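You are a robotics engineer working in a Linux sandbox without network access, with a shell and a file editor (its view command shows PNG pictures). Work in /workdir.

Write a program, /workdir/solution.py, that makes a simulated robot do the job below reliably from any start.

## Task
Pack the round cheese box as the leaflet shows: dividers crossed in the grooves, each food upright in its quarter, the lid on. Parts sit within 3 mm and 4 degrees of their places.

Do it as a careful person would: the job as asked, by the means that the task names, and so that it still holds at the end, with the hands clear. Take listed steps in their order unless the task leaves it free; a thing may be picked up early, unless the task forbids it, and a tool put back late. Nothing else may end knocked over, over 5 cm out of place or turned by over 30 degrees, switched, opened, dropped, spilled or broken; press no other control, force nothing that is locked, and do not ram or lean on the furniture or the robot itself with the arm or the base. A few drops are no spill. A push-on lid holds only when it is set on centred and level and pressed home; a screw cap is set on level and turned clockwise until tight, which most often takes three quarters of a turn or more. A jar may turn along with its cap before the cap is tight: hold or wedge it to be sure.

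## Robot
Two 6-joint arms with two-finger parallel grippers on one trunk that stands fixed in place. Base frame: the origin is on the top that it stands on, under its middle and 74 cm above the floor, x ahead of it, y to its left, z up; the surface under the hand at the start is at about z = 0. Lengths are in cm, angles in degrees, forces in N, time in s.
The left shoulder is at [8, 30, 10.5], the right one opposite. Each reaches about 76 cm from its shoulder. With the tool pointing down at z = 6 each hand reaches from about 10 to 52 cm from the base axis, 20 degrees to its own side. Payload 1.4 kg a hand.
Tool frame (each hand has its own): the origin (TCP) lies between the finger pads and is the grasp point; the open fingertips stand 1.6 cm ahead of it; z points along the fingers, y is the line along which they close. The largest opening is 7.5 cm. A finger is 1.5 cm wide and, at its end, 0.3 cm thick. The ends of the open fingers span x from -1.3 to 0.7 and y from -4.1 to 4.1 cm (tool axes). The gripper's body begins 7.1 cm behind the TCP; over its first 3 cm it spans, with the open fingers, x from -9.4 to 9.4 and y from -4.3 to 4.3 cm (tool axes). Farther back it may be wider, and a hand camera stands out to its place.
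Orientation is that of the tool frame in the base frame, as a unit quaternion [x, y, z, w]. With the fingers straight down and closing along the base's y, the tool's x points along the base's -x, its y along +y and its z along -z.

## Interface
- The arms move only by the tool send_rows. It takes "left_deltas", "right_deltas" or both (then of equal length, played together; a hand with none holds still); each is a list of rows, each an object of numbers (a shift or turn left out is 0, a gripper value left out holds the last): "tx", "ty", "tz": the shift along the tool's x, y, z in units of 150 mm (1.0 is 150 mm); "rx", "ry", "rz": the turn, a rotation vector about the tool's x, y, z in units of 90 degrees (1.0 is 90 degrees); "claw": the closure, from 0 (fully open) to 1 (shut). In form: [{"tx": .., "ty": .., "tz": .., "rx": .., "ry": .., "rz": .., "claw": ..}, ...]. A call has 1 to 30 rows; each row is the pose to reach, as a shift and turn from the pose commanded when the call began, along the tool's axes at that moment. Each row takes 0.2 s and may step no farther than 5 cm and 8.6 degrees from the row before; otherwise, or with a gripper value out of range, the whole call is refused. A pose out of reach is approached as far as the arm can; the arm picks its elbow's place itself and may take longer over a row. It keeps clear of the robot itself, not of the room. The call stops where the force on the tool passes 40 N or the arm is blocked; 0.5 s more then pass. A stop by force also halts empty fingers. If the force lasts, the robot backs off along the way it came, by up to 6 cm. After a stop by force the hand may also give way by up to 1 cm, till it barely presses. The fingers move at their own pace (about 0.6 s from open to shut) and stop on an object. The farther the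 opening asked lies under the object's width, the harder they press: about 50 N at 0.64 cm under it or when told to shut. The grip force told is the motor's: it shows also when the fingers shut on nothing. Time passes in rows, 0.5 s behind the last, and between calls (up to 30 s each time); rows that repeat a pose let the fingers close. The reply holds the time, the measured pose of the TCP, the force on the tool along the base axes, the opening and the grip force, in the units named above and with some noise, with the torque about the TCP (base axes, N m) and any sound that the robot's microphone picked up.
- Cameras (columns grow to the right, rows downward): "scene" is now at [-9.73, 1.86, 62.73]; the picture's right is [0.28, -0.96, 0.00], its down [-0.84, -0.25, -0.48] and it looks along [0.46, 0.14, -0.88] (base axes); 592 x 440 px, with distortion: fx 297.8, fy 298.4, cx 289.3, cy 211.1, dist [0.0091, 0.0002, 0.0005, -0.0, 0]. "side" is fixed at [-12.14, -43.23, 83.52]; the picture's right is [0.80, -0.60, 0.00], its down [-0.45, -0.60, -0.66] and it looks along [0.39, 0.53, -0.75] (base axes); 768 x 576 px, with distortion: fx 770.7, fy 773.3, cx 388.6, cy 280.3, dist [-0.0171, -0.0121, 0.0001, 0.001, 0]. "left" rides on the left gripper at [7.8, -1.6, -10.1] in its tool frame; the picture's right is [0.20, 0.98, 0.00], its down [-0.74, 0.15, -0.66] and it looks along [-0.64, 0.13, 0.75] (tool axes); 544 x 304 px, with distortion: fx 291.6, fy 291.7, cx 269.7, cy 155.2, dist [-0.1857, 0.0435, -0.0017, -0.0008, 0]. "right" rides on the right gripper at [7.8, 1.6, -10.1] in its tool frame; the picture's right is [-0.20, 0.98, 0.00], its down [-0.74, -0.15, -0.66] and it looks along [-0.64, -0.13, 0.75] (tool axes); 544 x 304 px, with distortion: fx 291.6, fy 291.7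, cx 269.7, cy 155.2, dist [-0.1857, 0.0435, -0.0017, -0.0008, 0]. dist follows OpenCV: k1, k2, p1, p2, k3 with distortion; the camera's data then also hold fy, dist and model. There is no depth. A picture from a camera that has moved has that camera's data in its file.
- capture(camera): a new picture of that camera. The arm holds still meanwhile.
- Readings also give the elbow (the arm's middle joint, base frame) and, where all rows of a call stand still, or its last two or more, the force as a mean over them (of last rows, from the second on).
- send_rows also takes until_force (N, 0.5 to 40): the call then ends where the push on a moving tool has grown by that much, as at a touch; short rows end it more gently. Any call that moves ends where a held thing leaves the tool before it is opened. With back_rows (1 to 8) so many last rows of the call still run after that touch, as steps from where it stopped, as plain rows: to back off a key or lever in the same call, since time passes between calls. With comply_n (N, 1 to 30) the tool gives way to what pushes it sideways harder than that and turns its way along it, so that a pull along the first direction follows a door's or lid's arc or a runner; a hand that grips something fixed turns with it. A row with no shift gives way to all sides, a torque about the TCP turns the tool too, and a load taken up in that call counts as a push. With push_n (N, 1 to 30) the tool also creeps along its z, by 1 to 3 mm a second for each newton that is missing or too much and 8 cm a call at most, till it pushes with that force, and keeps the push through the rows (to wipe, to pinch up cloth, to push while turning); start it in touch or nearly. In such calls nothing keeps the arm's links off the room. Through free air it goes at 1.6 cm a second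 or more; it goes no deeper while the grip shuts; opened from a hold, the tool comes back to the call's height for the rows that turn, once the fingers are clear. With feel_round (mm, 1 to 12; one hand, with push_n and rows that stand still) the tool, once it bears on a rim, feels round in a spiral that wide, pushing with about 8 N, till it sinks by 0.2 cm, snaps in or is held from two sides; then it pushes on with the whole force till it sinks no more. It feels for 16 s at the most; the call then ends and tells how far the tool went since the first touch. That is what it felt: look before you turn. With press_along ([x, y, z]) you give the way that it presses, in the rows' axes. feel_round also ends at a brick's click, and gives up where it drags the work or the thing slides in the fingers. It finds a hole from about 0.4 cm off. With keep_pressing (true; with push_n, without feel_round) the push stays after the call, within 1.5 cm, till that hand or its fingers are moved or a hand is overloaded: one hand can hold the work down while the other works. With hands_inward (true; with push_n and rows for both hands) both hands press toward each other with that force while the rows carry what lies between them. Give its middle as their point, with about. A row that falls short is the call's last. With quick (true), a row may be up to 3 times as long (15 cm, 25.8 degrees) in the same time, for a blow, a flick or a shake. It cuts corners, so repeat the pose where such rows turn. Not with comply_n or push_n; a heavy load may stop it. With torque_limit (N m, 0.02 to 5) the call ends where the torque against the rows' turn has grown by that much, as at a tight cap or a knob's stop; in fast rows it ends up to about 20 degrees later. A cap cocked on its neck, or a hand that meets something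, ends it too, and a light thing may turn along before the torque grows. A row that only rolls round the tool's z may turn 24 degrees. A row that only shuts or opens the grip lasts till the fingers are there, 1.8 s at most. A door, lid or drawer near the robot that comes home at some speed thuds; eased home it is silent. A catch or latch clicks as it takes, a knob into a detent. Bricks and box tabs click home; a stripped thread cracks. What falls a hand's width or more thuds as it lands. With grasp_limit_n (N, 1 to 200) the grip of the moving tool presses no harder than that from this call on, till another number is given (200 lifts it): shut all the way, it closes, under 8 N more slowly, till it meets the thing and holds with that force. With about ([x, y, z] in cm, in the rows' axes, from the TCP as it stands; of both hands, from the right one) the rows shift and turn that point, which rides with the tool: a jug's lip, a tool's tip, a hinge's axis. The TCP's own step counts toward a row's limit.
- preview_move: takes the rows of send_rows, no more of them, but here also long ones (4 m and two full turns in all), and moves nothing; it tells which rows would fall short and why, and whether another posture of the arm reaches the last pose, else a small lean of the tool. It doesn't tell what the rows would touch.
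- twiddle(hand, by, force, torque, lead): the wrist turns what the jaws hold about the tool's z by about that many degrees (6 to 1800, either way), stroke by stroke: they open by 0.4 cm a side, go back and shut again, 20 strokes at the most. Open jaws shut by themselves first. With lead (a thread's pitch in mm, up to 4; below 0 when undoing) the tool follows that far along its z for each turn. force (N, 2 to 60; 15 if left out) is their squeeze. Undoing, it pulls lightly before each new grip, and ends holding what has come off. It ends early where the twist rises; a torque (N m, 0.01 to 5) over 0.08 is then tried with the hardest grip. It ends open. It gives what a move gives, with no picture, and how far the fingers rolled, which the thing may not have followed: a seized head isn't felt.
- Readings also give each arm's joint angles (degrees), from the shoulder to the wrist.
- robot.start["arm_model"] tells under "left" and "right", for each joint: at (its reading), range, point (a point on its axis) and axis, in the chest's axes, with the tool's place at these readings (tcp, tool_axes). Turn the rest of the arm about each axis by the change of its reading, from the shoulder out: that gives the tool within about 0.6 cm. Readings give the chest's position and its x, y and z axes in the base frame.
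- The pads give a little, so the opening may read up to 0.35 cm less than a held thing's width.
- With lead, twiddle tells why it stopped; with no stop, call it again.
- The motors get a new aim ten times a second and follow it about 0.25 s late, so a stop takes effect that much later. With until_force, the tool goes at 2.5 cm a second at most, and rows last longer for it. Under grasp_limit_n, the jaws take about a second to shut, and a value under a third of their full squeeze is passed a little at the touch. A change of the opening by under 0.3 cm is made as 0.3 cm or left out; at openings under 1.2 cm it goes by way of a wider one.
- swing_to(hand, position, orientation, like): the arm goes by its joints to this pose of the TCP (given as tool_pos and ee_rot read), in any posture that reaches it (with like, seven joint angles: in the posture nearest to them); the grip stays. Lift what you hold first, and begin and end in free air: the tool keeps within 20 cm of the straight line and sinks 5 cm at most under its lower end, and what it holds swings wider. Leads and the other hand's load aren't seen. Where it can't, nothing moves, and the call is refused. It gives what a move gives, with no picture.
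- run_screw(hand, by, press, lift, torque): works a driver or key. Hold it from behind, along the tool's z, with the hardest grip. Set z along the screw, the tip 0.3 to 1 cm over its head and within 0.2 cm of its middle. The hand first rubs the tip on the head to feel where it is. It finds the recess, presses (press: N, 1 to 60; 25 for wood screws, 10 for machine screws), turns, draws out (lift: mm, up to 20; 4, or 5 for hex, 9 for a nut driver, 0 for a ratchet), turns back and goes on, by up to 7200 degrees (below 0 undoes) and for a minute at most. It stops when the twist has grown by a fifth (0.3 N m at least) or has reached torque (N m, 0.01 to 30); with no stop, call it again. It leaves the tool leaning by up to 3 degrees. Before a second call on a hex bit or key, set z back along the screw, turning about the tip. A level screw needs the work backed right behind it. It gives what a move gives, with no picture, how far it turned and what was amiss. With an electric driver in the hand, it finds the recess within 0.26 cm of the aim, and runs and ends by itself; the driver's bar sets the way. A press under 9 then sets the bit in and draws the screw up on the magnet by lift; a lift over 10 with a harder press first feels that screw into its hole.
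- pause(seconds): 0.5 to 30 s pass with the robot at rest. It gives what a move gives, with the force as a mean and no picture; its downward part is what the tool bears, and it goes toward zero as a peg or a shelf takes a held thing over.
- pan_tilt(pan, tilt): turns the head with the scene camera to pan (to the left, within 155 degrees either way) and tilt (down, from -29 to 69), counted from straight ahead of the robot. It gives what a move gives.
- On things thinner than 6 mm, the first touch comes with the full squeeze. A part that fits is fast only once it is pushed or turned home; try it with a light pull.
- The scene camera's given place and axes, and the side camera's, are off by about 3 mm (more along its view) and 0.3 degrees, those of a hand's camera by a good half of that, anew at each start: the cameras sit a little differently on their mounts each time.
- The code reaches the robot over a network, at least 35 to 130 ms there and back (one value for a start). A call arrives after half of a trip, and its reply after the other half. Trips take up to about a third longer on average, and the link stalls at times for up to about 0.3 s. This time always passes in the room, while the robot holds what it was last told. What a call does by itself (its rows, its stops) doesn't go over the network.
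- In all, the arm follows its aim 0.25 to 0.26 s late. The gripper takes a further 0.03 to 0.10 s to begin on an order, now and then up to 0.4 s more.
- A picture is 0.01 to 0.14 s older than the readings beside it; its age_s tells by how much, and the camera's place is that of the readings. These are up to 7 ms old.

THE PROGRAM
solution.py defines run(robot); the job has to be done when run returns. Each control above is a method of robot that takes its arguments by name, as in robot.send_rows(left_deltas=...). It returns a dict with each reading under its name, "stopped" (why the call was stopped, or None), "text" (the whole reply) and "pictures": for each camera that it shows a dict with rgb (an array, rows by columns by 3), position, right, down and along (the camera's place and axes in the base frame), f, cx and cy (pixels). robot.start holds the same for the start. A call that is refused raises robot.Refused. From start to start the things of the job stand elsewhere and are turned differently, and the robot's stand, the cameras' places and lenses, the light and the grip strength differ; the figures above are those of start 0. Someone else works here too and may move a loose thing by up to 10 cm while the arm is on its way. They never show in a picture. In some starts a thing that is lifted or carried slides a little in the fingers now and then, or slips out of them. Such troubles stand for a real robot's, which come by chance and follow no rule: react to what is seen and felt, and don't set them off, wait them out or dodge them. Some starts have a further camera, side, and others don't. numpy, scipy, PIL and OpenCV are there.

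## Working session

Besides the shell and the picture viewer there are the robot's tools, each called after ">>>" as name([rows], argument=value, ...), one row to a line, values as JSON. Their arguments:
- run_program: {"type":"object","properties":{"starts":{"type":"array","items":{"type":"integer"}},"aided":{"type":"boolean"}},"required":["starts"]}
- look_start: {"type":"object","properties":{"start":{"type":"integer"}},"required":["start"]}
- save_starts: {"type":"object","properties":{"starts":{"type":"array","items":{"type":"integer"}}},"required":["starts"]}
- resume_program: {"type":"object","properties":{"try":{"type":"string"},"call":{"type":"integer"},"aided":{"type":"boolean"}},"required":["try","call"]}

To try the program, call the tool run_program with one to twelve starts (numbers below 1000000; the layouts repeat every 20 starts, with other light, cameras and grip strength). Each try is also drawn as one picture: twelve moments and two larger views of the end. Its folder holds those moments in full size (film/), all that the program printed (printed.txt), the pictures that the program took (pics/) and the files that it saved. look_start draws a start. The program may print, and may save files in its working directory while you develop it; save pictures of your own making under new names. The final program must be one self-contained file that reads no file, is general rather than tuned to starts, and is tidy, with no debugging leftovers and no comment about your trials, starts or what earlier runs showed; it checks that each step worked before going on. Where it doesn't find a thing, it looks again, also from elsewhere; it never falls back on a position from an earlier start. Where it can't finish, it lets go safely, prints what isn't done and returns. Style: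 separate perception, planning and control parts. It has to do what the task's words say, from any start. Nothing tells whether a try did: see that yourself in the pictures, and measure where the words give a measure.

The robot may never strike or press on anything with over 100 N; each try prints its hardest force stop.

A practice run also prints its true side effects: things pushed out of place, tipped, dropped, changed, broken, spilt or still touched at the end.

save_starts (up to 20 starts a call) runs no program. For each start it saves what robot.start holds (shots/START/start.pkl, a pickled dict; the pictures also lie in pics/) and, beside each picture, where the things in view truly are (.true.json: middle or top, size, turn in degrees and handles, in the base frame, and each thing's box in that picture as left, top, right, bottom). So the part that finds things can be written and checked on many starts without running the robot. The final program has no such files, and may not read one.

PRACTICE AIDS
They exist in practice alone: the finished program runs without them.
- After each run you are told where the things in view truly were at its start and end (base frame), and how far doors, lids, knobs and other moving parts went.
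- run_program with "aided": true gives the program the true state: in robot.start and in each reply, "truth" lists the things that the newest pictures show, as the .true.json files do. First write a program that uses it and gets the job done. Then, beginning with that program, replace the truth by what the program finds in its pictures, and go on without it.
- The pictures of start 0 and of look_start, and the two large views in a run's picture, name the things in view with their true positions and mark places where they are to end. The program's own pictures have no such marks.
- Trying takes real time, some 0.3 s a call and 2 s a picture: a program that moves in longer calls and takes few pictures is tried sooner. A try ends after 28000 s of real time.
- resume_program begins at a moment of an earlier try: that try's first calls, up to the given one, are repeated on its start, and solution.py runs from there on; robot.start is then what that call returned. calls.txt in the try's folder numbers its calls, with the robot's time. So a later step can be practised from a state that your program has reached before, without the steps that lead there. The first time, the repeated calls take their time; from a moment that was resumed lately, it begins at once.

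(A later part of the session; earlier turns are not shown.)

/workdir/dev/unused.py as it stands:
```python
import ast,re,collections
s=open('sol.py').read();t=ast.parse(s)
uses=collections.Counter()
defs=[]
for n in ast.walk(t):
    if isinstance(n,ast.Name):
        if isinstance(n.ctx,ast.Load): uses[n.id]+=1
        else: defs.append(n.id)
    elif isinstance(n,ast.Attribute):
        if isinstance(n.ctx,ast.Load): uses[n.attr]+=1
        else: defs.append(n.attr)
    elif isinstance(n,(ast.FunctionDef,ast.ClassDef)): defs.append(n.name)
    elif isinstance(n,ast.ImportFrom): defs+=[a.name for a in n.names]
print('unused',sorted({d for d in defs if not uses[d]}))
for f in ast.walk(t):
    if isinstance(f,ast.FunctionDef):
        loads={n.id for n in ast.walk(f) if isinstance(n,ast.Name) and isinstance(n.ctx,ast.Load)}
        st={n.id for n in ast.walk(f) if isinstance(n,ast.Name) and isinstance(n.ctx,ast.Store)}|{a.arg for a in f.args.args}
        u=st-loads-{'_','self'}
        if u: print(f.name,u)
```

```bash
cd /workdir; ls; ls dev; wc -l src/*.py; cat dev/build.py
```

```text
dev
pics
runs
shots
solution.py
solution_v63_final.py
solution_v64_final.py
solution_v65b.py
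src
src_v1
src_v2
src_v3
src_v4
src_v5
src_v6
src_v61
src_v62
src_v62b
src_v63
src_v64
src_v65a
src_v65b
start0
a1.py
a2.py
brief.sh
bs.py
build.py
c1.py
chk.py
common.py
d1.py
d2.py
dbg.py
e.py
e1.py
e2.py
e2b.py
e3.py
e4.py
e5.py
e6.py
e_a.py
e_b.py
e_c.py
ed.py
edit1.py
edit10.py
edit11.py
edit12.py
edit13.py
edit2.py
edit3.py
edit4.py
edit5.py
edit6.py
edit7.py
edit8.py
edit9.py
eps.py
epv.py
ev.py
fa.pkl
fb.pkl
fin.py
fit_004_start1.pkl
fit_004_start14.pkl
fit_004_start3.pkl
fit_all.pkl
fit_all2.pkl
g1.py
g1.txt
g2.py
g22.txt
g3.py
g4.py
gb.py
harness.py
hb.py
hf.py
hg.py
hk.py
hs.py
hv.py
ib.py
ib2.py
ib_make.py
ims.pkl
j1.py
j2.py
jm.py
kin.py
l1.py
l2.py
lb.py
lc.py
ld.py
le.py
leaf.py
list.py
lt.py
lv.py
m0.png
m1.png
m1.py
m2.py
m3.py
m4.py
m5.py
mem.py
mont.py
mv.py
p6.png
p7.png
per.py
pf.py
pf2.py
pf3.py
pf4.py
qb.py
r1.py
r2.py
r3.py
r4.py
reach.py
replay.py
rp.py
s1.py
s2.py
s3.py
s4.py
show.sh
snap.py
so.py
sol.py
st.py
st2.py
t1.py
t2.py
t3.py
t4.py
t4.txt
t5.py
t6.py
u1.py
u2.py
u3.py
u4.py
u5.py
u6.py
u7.py
ub.py
unused.py
w1.py
w2.py
wall.py
x1.py
x10.py
x11.py
x12.py
x2.py
x3.py
x4.py
x5.py
x6.py
x7.py
x8.py
x9.py
xl.py
z.png
   133 src/p0_geometry.py
   598 src/p1_models.py
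   717 src/p2_perception.py
   292 src/p3_planning.py
   142 src/p4_control.py
   554 src/p5_job.py
  2436 total
import glob,sys
src=''.join(open(f).read() for f in sorted(glob.glob('/workdir/src/p*.py'))).rstrip()+'\n'
open('/workdir/dev/sol.py','w').write(src)
if len(sys.argv)>1:
    if sys.argv[1]!='final':
        for f in sys.argv[1:]: src+='\n\n'+open(f'/workdir/dev/{f}.py').read()
    open('/workdir/solution.py','w').write(src)
```

```bash
cd /workdir/dev; python build.py final; python unused.py; awk 'length>120 {print FILENAME": "FNR": "length}' /workdir/solution.py; diff /workdir/solution.py /workdir/solution_v65b.py && echo same; wc /workdir/solution.py
```

```text
unused ['_', '__init__']
edges {'eye'}
patches {'eye'}
looks {'up'}
edges {'eye'}
patches {'eye'}
lookalikes {'T'}
patches {'eye'}
/workdir/solution.py: 1382: 122
same
  2436  14104 121356 /workdir/solution.py
```

```bash
cd /workdir; sed -n 1,740p solution.py | cut -c1-130 | head -c 29000
```

```text
"""Pack the round cheese box: two crossed dividers, four foods, then the lid.

The file has these parts:
  geometry    poses and rotations
  models      the shapes of the arms and of the things
  perception  edge fits in the pictures, fused into one belief about things and arm errors
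  planning    grips, viewpoints and routes that are in reach and clear of everything
  control     moving one arm and its fingers
  job         the steps of the leaflet, each checked, and recovery from setbacks

Lengths are in cm, angles in degrees, forces in N. Poses are 4 x 4 matrices, or stacks of them.
"""
from collections import namedtuple
from contextlib import contextmanager, suppress
from copy import copy
from itertools import product

import cv2
import numpy as np
from scipy.spatial.transform import Rotation

HANDS = ("left", "right")


class Setback(Exception):
    """A step did not work out; the job looks around again and retries."""


class NoRoute(Setback):
    """A move was not begun, since something is in the way."""


# ======================================================================================
# Geometry
# ======================================================================================

X, Y, Z = np.eye(3)


def unit(v):
    return v / (np.linalg.norm(v, axis=-1, keepdims=True) + 1e-12)


def dot(a, b):
    return (a * b).sum(-1)


def wrap(angle, period=360):
    return (angle + period / 2) % period - period / 2


def heading(v):
    return np.degrees(np.arctan2(v[..., 1], v[..., 0]))


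def level(angle):
    """The level unit vector with this heading."""
    a = np.radians(angle)
    return np.stack([np.cos(a), np.sin(a), np.zeros_like(a)], -1)


def rotation(vector):
    vector = np.asarray(vector, float)
    matrices = Rotation.from_rotvec(vector.reshape(-1, 3), degrees=True).as_matrix()
    return matrices.reshape(vector.shape[:-1] + (3, 3))


def about(axis, angle):
    return rotation(np.multiply.outer(angle, axis))


def pose(R=np.eye(3), p=(0, 0, 0)):
    R, p = np.asarray(R, float), np.asarray(p, float)
    T = np.zeros(np.broadcast_shapes(R.shape[:-2], p.shape[:-1]) + (4, 4))
    T[..., :3, :3], T[..., :3, 3], T[..., 3, 3] = R, p, 1
    return T


def invert(T):
    R = np.swapaxes(T[..., :3, :3], -1, -2)
    return pose(R, -dot(R, T[..., None, :3, 3]))


def apply(T, points):
    return points @ np.swapaxes(T[..., :3, :3], -1, -2) + T[..., None, :3, 3]


def twist(x):
    """The pose given by a shift and a rotation vector."""
    return pose(rotation(x[..., 3:]), x[..., :3])


def untwist(T):
    turn = Rotation.from_matrix(T[..., :3, :3].reshape(-1, 3, 3)).as_rotvec(degrees=True)
    return np.concatenate([T[..., :3, 3], turn.reshape(T.shape[:-2] + (3,))], -1)


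def raised(T, height):
    return pose(p=np.multiply.outer(height, Z)) @ T


def tilt_of(T):
    return np.degrees(np.arccos(np.clip(T[2, 2], -1, 1)))


def grid(*axes):
    """All combinations of the values, as one array per axis."""
    return [a.ravel() for a in np.meshgrid(*axes, indexing="ij")]


FINGERS_DOWN = np.diag([-1.0, 1.0, -1.0])


def tool_pose(p, yaw, pitch, roll=0.0):
    """The hand's camera looks towards yaw; a positive pitch points the fingers that way too."""
    return pose(about(Z, yaw) @ about(-Y, pitch) @ about(X, roll) @ FINGERS_DOWN, p)


def tool_angles(T):
    R = T[..., :3, :3] @ FINGERS_DOWN
    return (heading(R[..., 0]), np.degrees(np.arcsin(R[..., 2, 0])),
            np.degrees(np.arctan2(R[..., 2, 1], R[..., 2, 2])))


def read_tool(reply, hand):
    return pose(Rotation.from_quat(reply[hand + "_ee_rot"]).as_matrix(), reply[hand + "_tool_pos"])


def read_camera(picture):
    axes = np.array([picture["right"], picture["down"], picture["along"]]).T
    return pose(Rotation.from_matrix(axes).as_matrix(), picture["position"])


# ======================================================================================
# Models: the arms
# ======================================================================================

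MAX_OPENING = 7.5
NO_POINTS = np.zeros((0, 3))
TIP = 1.6 * Z
# Cross sections of a finger in the tool frame: z, x of its back, x of its front, thickness.
FINGER = np.array([(1.6, 0.6, -0.5, 0.3), (-0.9, 0.75, -3.1, 0.8), (-3.0, 0.85, -5.8, 1.6),
                   (-5.5, 0.85, -9.0, 2.3), (-9.0, 0.85, -9.0, 2.3)])
PALM = np.array([(x, y, z) for x in (0.7, -3, -6, -9.5) for y in (-3.7, 0, 3.7) for z in (-7, -9.5)])


def ball_gap(centres, radii, other_centres, other_radii):
    offsets = (centres - other_centres[..., k, None, :] for k in range(len(other_radii)))
    return np.min([(np.sqrt(np.einsum("...i,...i", offset, offset)) - radii).min(-1) - radius
                   for offset, radius in zip(offsets, other_radii)], 0)


def finger_section(z):
    return (np.interp(z, FINGER[::-1, 0], FINGER[::-1, k]) for k in (1, 2, 3))


def finger_corners(z, opening):
    """Corners of both fingers' cross sections at the heights z, indexed [finger, height, corner]."""
    back, front, thick = finger_section(z)
    return np.array([[(x, side * (opening / 2 + y), z) for x in (back, front) for y in (0 * z, thick)]
                     for side in (-1, 1)]).transpose(0, 3, 1, 2)


def finger_edges(opening):
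    return finger_corners(np.r_[np.arange(1.6, -4, -0.25), -4.5, -5.5], opening).reshape(-1, 3)


def finger_distance(points, opening):
    """Signed distance from the fingers, of points in the tool frame."""
    x, y, z = np.moveaxis(points, -1, 0)
    back, front, thick = finger_section(z)
    out = np.abs(y) - opening / 2
    return np.maximum.reduce([x - back, 0.7 * (front - x), -out, out - thick, z - TIP[2]])


class Linkage:
    """Closed-form kinematics of one arm: a turning base, three pitch joints, a side and a roll joint."""

    MIN_BEND, MAX_SIDE = 22, 68  # these keep it away from its singular postures
    UPPER_ARM = slice(0, 6)  # of the chain of links

    def __init__(self, start, hand):
        model, used = start["arm_model"][hand], [0, 1, 3, 4, 5, 6]
        points = np.array(model["point"])[used] + start["chest position"]
        axes = np.array(model["axis"])[used]
        tool = pose(np.array(model["tool_axes"]).T, np.add(model["tcp"], start["chest position"]))
        wrist = points[5] + axes[5] * dot(points[4] - points[5], axes[5])
        self.wrist = apply(invert(tool), wrist[None])[0]
        self.base = points[0] * (1, 1, 0)
        self.shoulder = np.linalg.norm((points[1] - points[0])[:2]), points[1, 2]
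        self.lengths = np.linalg.norm(np.diff([*points[1:4], wrist], axis=0), axis=1)
        self.limits = np.array(model["range"])[used]
        self.limits[1:4] += (self.solve(tool)[0] - np.array(model["at"])[used])[1:4, None]
        self.limits[0] = -120, 120
        self.limits[2, 0] = self.MIN_BEND
        self.limits[4] = -self.MAX_SIDE, self.MAX_SIDE
        self.mount = invert(read_tool(start, hand)) @ read_camera(start["pictures"][hand])

    def solve(self, T):
        """Joint angles, a point on each joint's axis, and the axes, for the tool pose T."""
        upper, fore, short = self.lengths
        wrist = T[..., :3, :3] @ self.wrist + T[..., :3, 3]
        out = unit((wrist - self.base) * (1, 1, 0))
        across, fingers = np.cross(Z, out), T[..., :3, 2]
        down = unit(fingers - across * dot(fingers, across)[..., None])
        side_axis = np.cross(down, across)
        shoulder = self.base + out * self.shoulder[0] + Z * self.shoulder[1]
        knuckle = wrist - short * down
        span = np.linalg.norm(knuckle - shoulder, axis=-1)
        bend = np.arccos(np.clip((span ** 2 - upper ** 2 - fore ** 2) / (2 * upper * fore), -1, 1))
        lean = (np.arctan2(dot(knuckle - shoulder, out), (knuckle - shoulder)[..., 2])
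                - np.arctan2(fore * np.sin(bend), upper + fore * np.cos(bend)))
        elbow = shoulder + upper * (out * np.sin(lean)[..., None] + Z * np.cos(lean)[..., None])
        dip = np.pi - np.arctan2(dot(down, out), -down[..., 2])
        angles = np.stack([np.arctan2(out[..., 1], out[..., 0]), lean, bend, dip - lean - bend,
                           np.arcsin(dot(fingers, across)),
                           np.arctan2(dot(side_axis, T[..., :3, 1]), -dot(side_axis, T[..., :3, 0]))], -1)
        points = np.stack(np.broadcast_arrays(self.base, shoulder, elbow, knuckle, wrist, wrist), -2)
        axes = np.stack(np.broadcast_arrays(Z, across, across, across, side_axis, fingers), -2)
        return np.degrees(angles), points, axes

    def slack(self, T):
        """Degrees left to the nearest joint limit; negative when T is out of reach."""
        angles = self.solve(T)[0]
        return np.minimum(angles - self.limits[:, 0], self.limits[:, 1] - angles).min(-1)

    def turned(self, T, angles):
        """The tool pose T after each joint has turned by its angle."""
        _, points, axes = self.solve(T)
        for joint in range(5, -1, -1):
            R = rotation(axes[..., joint, :] * angles[..., joint, None])
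            T = pose(R, points[..., joint, :] - dot(R, points[..., None, joint, :])) @ T
        return T

    def gravity(self, T):
        """Rough torque (N m) of the arm's weight about each joint."""
        _, points, axes = self.solve(T)
        _, shoulder, elbow, knuckle = np.moveaxis(points, -2, 0)[:4]
        hand = T[..., :3, :3] @ (self.wrist + 4.6 * Z) + T[..., :3, 3]
        loads = [((shoulder + elbow) / 2, 0.8, 1), (elbow, 0.5, 1), ((elbow + knuckle) / 2, 0.6, 2),
                 (knuckle, 0.4, 2), (hand, 0.9, 5)]
        return sum(dot(axes, np.cross(centre[..., None, :] - points, -0.0981 * mass * Z)) * (np.arange(6) <= joint)
                   for centre, mass, joint in loads)

    def links(self, T):
        """Centres and radii of a chain of balls that covers the arm up to its wrist and the motor beside that."""
        _, points, axes = self.solve(T)
        chain = [(points[..., 0, :] + 6 * Z, 5.5)]
        for a, b, count, radius in ((1, 2, 5, 4.8), (2, 3, 5, 4.5), (3, 4, 2, 4.0)):
            chain += [(points[..., a, :] + (points[..., b, :] - points[..., a, :]) * k / count, radius)
                      for k in range(count)]
        chain += [(points[..., 4, :] + out * axes[..., 4, :], 4.0) for out in (0, 7)]
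        return np.stack([c for c, _ in chain], -2), np.array([r for _, r in chain])

    def housing(self, T):
        """Balls that cover the hand's motor, its camera and its palm."""
        camera = self.mount[:3, 3]
        centres = np.vstack([self.wrist + 5.5 * Z, camera * (0.4, 0.5, 1.1), camera, PALM])
        return apply(T, centres), np.r_[3.5, 2.0, 2.3, np.full(len(PALM), 0.8)]

    def self_gap(self, T):
        """From the hand to its own shoulder and upper arm; the robot won't go where this is negative."""
        (centres, radii), (hand, sizes) = self.links(T), self.housing(T)
        return ball_gap(hand, sizes + 0.4 * (sizes > 1), centres[..., self.UPPER_ARM, :], radii[self.UPPER_ARM])

    def balls(self, T, fingers=NO_POINTS):
        """The links and the housing, and these points on the fingers."""
        centres, radii = zip(self.links(T), self.housing(T), (apply(T, fingers), np.zeros(len(fingers))))
        return np.concatenate(centres, -2), np.concatenate(radii)


# ======================================================================================
# Models: the things
# ======================================================================================
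# A thing's frame has its origin under its middle, z up. Colours are "tones": the logarithms of
# brightness, of red over green and of green over blue, less those of the wooden table.
# An edge is a row of: point, tangent, a direction across it, and the way the tone changes in
# that direction (zero if it may change in any way).
# A patch is a row of: point, tone, tolerance.

ANY, BRIGHTER, GREENER, YELLOWER = np.array([(0, 0, 0), (1, 0, 0), (-0.45, -0.89, 0), (0.5, 0.4, 0.77)])
WOOD = (0.0, 0.0, 0.0, 0.4, 0.06, 0.09)
TRAY_FLOOR = 0.4


def edges_along(points, tangents, across, change):
    return np.hstack(np.broadcast_arrays(points, tangents, np.array(across, float), change))


def line_edges(a, b, count, across, change):
    a, b = np.array(a, float), np.array(b, float)
    return edges_along(a + np.outer((np.arange(count) + 0.5) / count, b - a), unit(b - a), across, change)


def spokes(count):
    return level(np.linspace(0, 360, 2 * count, endpoint=False)[1::2])


def ring_edges(out, radius, z, across, change):
    return edges_along(out * radius + z * Z, np.cross(Z, out), across, change)


def facing(out, eye, radius):
    """The spokes on the side of a cylinder that the eye sees squarely."""
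    return out[out @ eye > radius + 0.2 * np.hypot(*eye[:2])]


def drum_edges(eye, radius, low, high, fillet, count=40, top=True, foot=True):
    """The outline of a cylinder round z with rounded rims."""
    out, rows = spokes(count), []
    far = out @ eye < radius
    for z, way, wanted in ((high - fillet, Z, top), (low + fillet, -Z, foot)):
        if wanted:
            arc = out[far == (way @ (eye - z * Z) > 0)]
            core, tangent = arc * (radius - fillet) + z * Z, np.cross(Z, arc)
            normal = unit(np.cross(tangent, eye - core))
            normal *= np.sign(dot(normal, arc + way))[:, None]
            rows.append(edges_along(core + fillet * normal, tangent, normal, ANY))
    distance = np.hypot(*eye[:2])
    if distance > radius + 1:
        for side in level(heading(eye) + np.array([-1, 1]) * np.degrees(np.arccos(radius / distance))):
            rows.append(line_edges(side * radius + (low + fillet) * Z, side * radius + (high - fillet) * Z,
                                   max(2, round(2 * (high - low))), side, ANY))
    return np.vstack(rows)


def patches_at(points, colour, light=0.0):
    """light is how much more they face the ceiling than they do when the thing stands upright."""
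    rows = np.hstack([points, np.tile(colour, (len(points), 1))])
    rows[:, 3] += 0.35 * light
    return rows


def block_distance(points, centre, half):
    gap = np.abs(points - centre) - half
    return np.linalg.norm(np.maximum(gap, 0), axis=-1) + np.minimum(gap.max(-1), 0)


def drum_distance(points, radius, low, high, bore=None):
    r = np.hypot(points[..., 0], points[..., 1])
    radial = r - radius if bore is None else np.maximum(r - radius, bore - r)
    axial = np.maximum(low - points[..., 2], points[..., 2] - high)
    return np.hypot(np.maximum(radial, 0), np.maximum(axial, 0)) + np.minimum(np.maximum(radial, axial), 0)


def tips_at(points, yaw, pitch, roll=0.0):
    """Tool poses with the fingertips at the points."""
    return tool_pose(points, yaw, pitch, roll) @ pose(p=-TIP)


# A way to rest: the thing's pose over a spot on the ground, and the turns about the vertical that
# are worth trying, as seen from a camera.
Posture = namedtuple("Posture", "pose yaws")


class Thing:
    """A shape that can be found in pictures and kept clear of."""

    name = ""
    radius = height = 0.0
    symmetry = 0  # the least turn about z that leaves it unchanged; 0 for a round thing

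    def postures(self):
        """The upright one comes first."""
        yaws = {0: [0.0], 180: np.arange(-84.0, 90, 6), 360: np.arange(-44.0, 45, 4)}[self.symmetry]
        return [Posture(np.eye(4), yaws)]

    def edges(self, eye):
        """The edges that show from the eye, which is given in the thing's frame."""
        raise NotImplementedError

    def patches(self, eye):
        """Spots of known colour that show from the eye."""
        raise NotImplementedError

    def looks(self, eye, up):
        """Its edges and patches, when the direction up in its frame points at the ceiling."""
        return self.edges(eye), self.patches(eye)

    def distance(self, points):
        """Signed distance from the thing's surface."""
        return drum_distance(points, self.radius, 0, self.height)

    def hull(self):
        """Points round its underside and its top."""
        return np.vstack([spokes(16) * self.radius + z * Z for z in (0, self.height)])

    def middle(self, T):
        return T[..., :3, 3] + self.height / 2 * T[..., :3, 2]

    def wobble(self):
        """Shifts and turns about its middle that each move its outline by about 1 cm."""
        arms = np.cross(np.eye(3)[:, None], self.hull() - self.height / 2 * Z)
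        return np.r_[1, 1, 1, np.degrees(0.9 / np.linalg.norm(arms, axis=-1).max(1))]


class Box(Thing):
    name, radius, height = "box", 8.7, 5.6
    bore, floor, rib_radius, rib_top = 8.33, 0.5, 7.54, 4.8
    band = (-0.8, -0.38, -0.04, 0.5, 0.22, 0.18)

    def __init__(self):
        self.grooves_known = False
        self.filled = set()  # headings of the pairs of grooves that hold a divider

    def shows_inside(self, eye, edges):
        points = edges[:, :3]
        at_rim = points + (eye - points) * ((self.height - points[:, 2]) / (eye[2] - points[:, 2]))[:, None]
        return edges[np.hypot(at_rim[:, 0], at_rim[:, 1]) < self.bore - 0.2]

    def groove_edges(self, eye):
        """The ribs beside the empty grooves, and the tops of the dividers in the others."""
        rows = [np.zeros((0, 12))]
        for yaw in (0, 90, 180, 270):
            out = level(yaw)
            for side in (np.cross(Z, out), np.cross(out, Z)):
                if yaw % 180 in self.filled:
                    top = side * Divider.width / 2 + (self.floor + Divider.height) * Z
                    rows.append(line_edges(top + 0.8 * out, top + 7.4 * out, 14, -side,
                                           BRIGHTER if side @ eye > 1 else ANY))
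                elif out @ eye < 5.5:
                    for offset, across in ((0.264, side), (0.70, -side)):
                        foot = out * self.rib_radius + side * offset
                        rows.append(line_edges(foot + Z, foot + 4.1 * Z, 12, across, BRIGHTER))
        return self.shows_inside(eye, np.vstack(rows))

    def edges(self, eye):
        out = spokes(120)
        far, near, floor = out[out @ eye < 6], out[out @ eye > 11], out[::2][out[::2] @ eye < 5]
        rows = [ring_edges(far, self.bore, self.height, far, BRIGHTER),
                ring_edges(out, self.radius, self.height, out, ANY),
                ring_edges(near, 8.75, 1.226, Z, GREENER), ring_edges(near, 8.75, 3.309, -Z, GREENER),
                self.shows_inside(eye, ring_edges(floor, self.bore, 0.42, -floor, BRIGHTER))]
        return np.vstack(rows + [self.groove_edges(eye)] * self.grooves_known)

    def patches(self, eye):
        return np.vstack([patches_at(facing(spokes(24), eye, 8.75) * 8.75 + 2.27 * Z, self.band),
                          patches_at(spokes(12) * 8.52 + self.height * Z, (0.1, 0, 0, 0.5, 0.08, 0.12))])

    def distance(self, points):
        ribs = np.stack([np.abs(points[..., :2]).max(-1), np.abs(points[..., :2]).min(-1), points[..., 2]], -1)
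        return np.minimum.reduce([drum_distance(points, self.radius, 0, self.height, self.bore),
                                  drum_distance(points, self.radius, 0, self.floor),
                                  block_distance(ribs, (8.0, 0, 2.4), (0.45, 0.7, 2.4))])


class Leaflet(Thing):
    """The leaflet's foot runs along x, and it leans back towards y."""

    name, radius, height, symmetry = "leaflet", 21.0, 26.5, 360
    slope = about(-X, 29)
    paper = (0.2, -0.1, -0.18, 0.25, 0.04, 0.05)

    def edges(self, eye):
        up, half = self.slope[:, 2], self.radius * X
        return np.vstack([line_edges(0.4 * up - half, 0.4 * up + half, 40, up, (0.4, -0.45, -0.8))]
                         + [line_edges(s * half + up, s * half + 12 * up, 12, s * X, ANY) for s in (-1, 1)])

    def patches(self, eye):
        row = np.outer(np.linspace(-19.5, 19.5, 10), X)
        return np.vstack([patches_at(row + 2.2 * self.slope[:, 2], self.paper),
                          patches_at(row[::3] - 1.5 * Y, WOOD),
                          patches_at(np.outer((-23, 23), X) + Y, WOOD)])

    def distance(self, points):
        return block_distance(points @ self.slope, (0, 5, 15), (self.radius, 5, 16))


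class Tray:
    """A flat rectangle with a rim, round these points of the table."""

    rim_height = 1.2

    def __init__(self, points):
        centre, size, yaw = cv2.minAreaRect(points.astype(np.float32))
        self.frame, self.half = invert(pose(about(Z, yaw), (*centre, 0))), np.array(size) / 2

    def inset(self, points):
        """How far within its outline the points are."""
        return (self.half - np.abs(apply(self.frame, points)[..., :2])).min(-1)

    def distance(self, points):
        """From its rim."""
        return np.maximum(np.abs(self.inset(points)) - 0.5, points[..., 2] - self.rim_height)


class Rack:
    """The two pairs of blocks on the tray between which a divider stands at the pose T."""

    def __init__(self, T):
        self.frame = invert(T)

    def distance(self, points):
        return block_distance(np.abs(apply(self.frame, points)), (4.9, 0, 0), (0.6, 0.95, 1.6))


# Tool poses in a part's frame to choose from, how well each holds it, its width there, the force to use,
# by how many degrees it may sway about the tool's x, and how exactly the hand has to be placed.
Grips = namedtuple("Grips", "poses merits width squeeze sway tolerance", defaults=[0.25, 0.13])


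class Part(Thing):
    """A thing to be packed."""

    play = (1.2, 2.0)  # by how much the open fingers are wider than it: at least, and where there is room
    stands = True      # on its own, so that it can be put down and gripped anew
    seat = None        # its pose in the packed box, whose x points right and y away from the robot
    tolerance = None   # from that pose: sideways, in height and in degrees
    lean = (1, 1)      # how much a lean towards its x and its y counts

    def grips(self):
        """The grips by which it can be packed."""
        raise NotImplementedError

    def rescue_grips(self):
        """Further kinds of grips, by which it can be picked up when it has fallen over."""
        return []

    def turns(self):
        """Turns about z that leave it unchanged."""
        return pose(about(Z, np.arange(0.0, 360, self.symmetry or 7.5)))

    def lookalikes(self, T):
        """Other poses in which it has much the same outline as at T."""
        return []


class Divider(Part):
    radius, height, width, chamfer, symmetry = 8.2, 4.4, 0.4, 0.3, 180
    entry, tolerance, lean, stands = Box.rib_top, (0.5, 0.25, 2.0), (1, 0.35), False
    colour = (-0.5, 0.1, 0.09, 0.55, 0.07, 0.1)

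    def __init__(self, name, notch_up, yaw):
        self.name, self.notch_up, self.yaw = name, notch_up, yaw
        self.seat = pose(about(Z, yaw), Box.floor * Z)

    def postures(self):
        return super().postures() + [  # flat on the ground, and on the blocks of its tray
            Posture(pose(about(X, 90), (0, self.height / 2, z)), np.arange(-84.0, 90, 6))
            for z in (self.width / 2, 1.8)]

    def edges(self, eye):
        near, top = np.sign(eye[1]) * 0.2 * Y, self.height * Z
        low, high = (2.4, 4.1) if self.notch_up else (0.3, 2.0)
        rows = [line_edges(near + (x, 0, low), near + (x, 0, high), 5, X, ANY)
                for x in (-0.27, 0.27) if abs(eye[1]) > abs(eye[0])]
        for out in (X, -X):
            inner, outer = 0.8 * out, 7.8 * out
            rim = top + (-near if eye[2] > self.height else near)
            rows.append(line_edges(rim + inner, rim + outer, 18, Z, ANY))
            if eye[2] - self.height > abs(eye[1]):
                rows.append(line_edges(top + near + inner, top + near + outer, 18, -near, BRIGHTER))
            if abs(eye[1]) > 1:
                foot = -near if eye[2] < 0 else near
                rows.append(line_edges(foot + inner, foot + outer, 18, -Z, ANY))
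            end = self.radius * out + (-near if out @ eye > self.radius else near)
            rows.append(line_edges(end + 0.4 * Z, end + 4.0 * Z, 12, out, ANY))
            rows += self.corner_edges(eye, out)
        return np.vstack(rows)

    def corner_edges(self, eye, out):
        """The short edges across the chamfered corners of one end, which show from nearby and edge-on."""
        end, c = self.radius * out, self.chamfer
        corners = (end - c * out, end + c * Z, end + (self.height - c) * Z, end - c * out + self.height * Z)
        faces = unit(np.array([-Z, out - Z, out, out + Z, Z]))
        return [line_edges(corner - 0.12 * Y, corner + 0.12 * Y, 4, out + Z, ANY) for k, corner in enumerate(corners)
                if (faces[k:k + 2] @ unit(eye - corner)).max() > 0.3
                and abs(unit(eye - corner)[1]) < 0.5 and np.linalg.norm(eye - corner) < 18]

    def patches(self, eye):
        """On its face; seen edge-on, that mirrors its surroundings, and then on its upper edge."""
        x, z = grid((-7.4, -5, -2.5, 2.5, 5, 7.4), (1.2, 3.2))
        if abs(unit(eye)[1]) < 0.2:
            z = 0 * x + self.height * (eye[2] > 0)
        return patches_at(np.c_[x, 0 * x, z], self.colour)

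    def distance(self, points):
        return block_distance(points, (0, 0, self.height / 2), (self.radius, self.width / 2, self.height / 2))

    def hull(self):
        return np.stack(grid(np.linspace(-self.radius, self.radius, 17), (-0.2, 0.2), (0, self.height)), -1)

    def grips(self):
        offset, depth, pitch = grid((-4, -3.2, -2.6, 2.6, 3.2, 4), (1.5, 2.1), np.arange(-10.0, 41, 5))
        merits = -np.abs(pitch - 18) / 60 - np.abs(offset) / 5 + 0.1 * (offset > 0) + depth
        return Grips(tips_at(np.c_[offset, 0 * offset, self.height - depth], 0, pitch), merits, self.width, 40)

    def on_face(self, poses):
        """Into its own frame, from one that lies on either of its faces with x along it and z up."""
        return np.concatenate([pose(about(X, side), self.height / 2 * Z) @ poses for side in (-90, 90)])

    def rescue_grips(self):
        """By an end, by its lower edge, or from one long edge to the other."""
        upright = self.grips()
        yaw, slant = grid((0, 180), np.arange(-40.0, 41, 10))
        ends = tips_at((self.radius - 2.2, 0, self.height / 2), yaw, yaw - 90 + slant)
        offset, pitch, skew = grid((-6.5, -4, -1.6, 1.6, 4, 6.5), np.arange(-10.0, 41, 10), np.arange(-24.0, 25, 8))
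        across = pose(about(X, skew)) @ tips_at(np.outer(offset, X), 0, pitch)
        across[:, :3, 3] += across[:, :3, 2] * (0.25 + np.abs(skew) / 26)[:, None]
        merits = -np.abs(pitch - 5) / 40 - np.abs(skew) / 16 - np.abs(offset) / 5
        return [Grips(ends, 1 - np.abs(slant) / 60, self.width, 40),
                upright._replace(poses=pose(about(X, 180), self.height * Z) @ upright.poses),
                Grips(self.on_face(across), np.tile(merits, 2), self.height, 12, 5, 0.3)]

    def touches(self):
        """With the fingertips just before the end that its x points to, when it lies on either face."""
        yaw, pitch = np.array([(0, -10), (0, 0), (0, 10), (0, 20), (180, 25), (180, 35), (180, 45)], float).T
        poses = self.on_face(tips_at((self.radius + 1.1, 0, -0.15), yaw, pitch))
        return Grips(poses, np.zeros(len(poses)), 0, 0)


class Food(Part):
    """A round food; rings are its printed edges: radius, height and the change of tone upwards."""

    play, tolerance = (0.45, 1.6), (0.25, 0.3, 3.0)
    plain_ends = (Z, -Z)

    def __init__(self, name, quarter, radius, height, fillet, squeeze, top, side, rings=(), shows_rim=False):
        self.name, self.radius, self.height, self.fillet = name, radius, height, fillet
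        self.top, self.side, self.rings, self.shows_rim = top, side, rings, shows_rim
        self.squeeze = squeeze
        self.seat = pose(p=(3.25 * quarter[0], 3.25 * quarter[1], Box.floor))

    def silhouette(self, eye):
        return drum_edges(eye, self.radius, 0, self.height, self.fillet)

    def postures(self):
        lying = pose(about(Y, 90), (-self.height / 2, 0, self.radius))
        return super().postures() + [Posture(lying, np.arange(0.0, 360, 22.5))]

    def lookalikes(self, T):
        turns = [about(Z, yaw) @ about(Y, tilt) for tilt, count in zip(range(0, 181, 30), (1, 6, 12, 16, 12, 6, 1))
                 for yaw in np.linspace(0, 360, count, endpoint=False)]
        return list(pose(turns, self.middle(T)) @ pose(p=-self.height / 2 * Z))

    def end_looks(self, eye, up, end):
        """The rim and the face of the end with this normal."""
        middle, near = (Z + end) * self.height / 2, facing(spokes(40), eye, self.radius)
        shade, inset = (end - near) @ up, 0.3 * self.fillet
        rim = ring_edges(near, self.radius - inset, middle[2] - inset * end[2], end, np.outer(np.sign(shade), BRIGHTER))
        face = patches_at(spokes(8) * (self.radius - 0.7) + middle, self.top, end @ up - 1)
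        return rim[(np.abs(shade) > 0.4) & self.shows_rim], face

    def looks(self, eye, up):
        near, around = facing(spokes(40), eye, self.radius), facing(spokes(12), eye, self.radius)
        z, colo
```

```bash
cd /workdir; sed -n 1370,1395p solution.py; cat dev/chk.py; cat dev/brief.sh
```

```text
            poses = []
            for _, T in sorted(options, key=lambda option: -option[0]):
                if len(poses) < kept and all(np.abs(T - better)[:3, 2:].max() > 0.45 for better in poses):
                    poses.append(T)
        return poses

    def exactness(self, views, part, T):
        """The share of the part's edges that the pictures show to within a pixel, when it is at about T."""
        for size in (0.2, 0.1):
            fits = []
            for view in views:
                spread = np.diag(np.square(size * part.wobble()))
                fit = Search(view, part, invert(view.pose) @ T, spread, self.unblocked(view, part, T)).refine(np.zeros(6))
                if fit:
                    T, fits = view.pose @ fit.pose, fits + [fit]
        return sum(fit.edges_found * fit.edges_seen for fit in fits) / (sum(fit.edges_seen for fit in fits) + 10)

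    def locate(self, views, part, spots):
        """The pose of a part that may lie or lean in any way near the spots; None if nothing there is like it."""
        views = [self.without_twins(view, part) for view in views]
        poses = [T @ posture.pose for view in views for posture in part.postures()
                 for T in scan(view, part, posture, spots, max(2, 6 // len(views)))]
        if not poses:
            return None
        poses = self.sharpen(views, part, poses, ((0.0, 16), (1.0, 12), (0.7, 8), (0.5, 6), (0.35, 4), (0.22, 3)))
        poses += part.lookalikes(poses[0])
"stdin rows: start, box x y yaw, A x y yaw, B x y yaw, cheddar, crackers, goat, jar, lid (x y each)"
import sys,numpy as np
for l in sys.stdin:
    v=list(map(float,l.split()));b=np.array(v[1:3]);a=np.radians(v[3]);R=np.array([[np.cos(a),-np.sin(a)],[np.sin(a),np.cos(a)]])
    P=np.array([v[4:6],v[7:9],*np.reshape(v[10:],(-1,2))]);seat=3.25*np.array([(0,0),(0,0),(1,1),(-1,1),(-1,-1),(1,-1),(0,0)])
    d=np.linalg.norm((P-b)@R-seat,axis=1)
    print(int(v[0]),'mm:',' '.join('%s %.1f'%(n,10*x) for n,x in zip('A B ch cr go ja lid'.split(),d)),'deg',(v[6]-v[3]+90)%180-90,(v[9]-v[3])%180-90,'OK' if d.max()<=.3 else 'OFF')
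#!/bin/bash
# brief.sh RUN FROMPATTERN [lines]: the main events after a pattern
awk "/$2/{f=1} f" /workdir/runs/$1/dev.txt | grep -E "SABOT|MISPL|SETBACK|PACKED|ADOPT|LOCATE|> (take|open|close|pass_on|set_aside|set_food|place_food|shove)|rows .*(0\.[0-9]+|grasp).* rd|obs box FAIL|settled" | cut -c1-${4:-190} | head -${3:-50}
```

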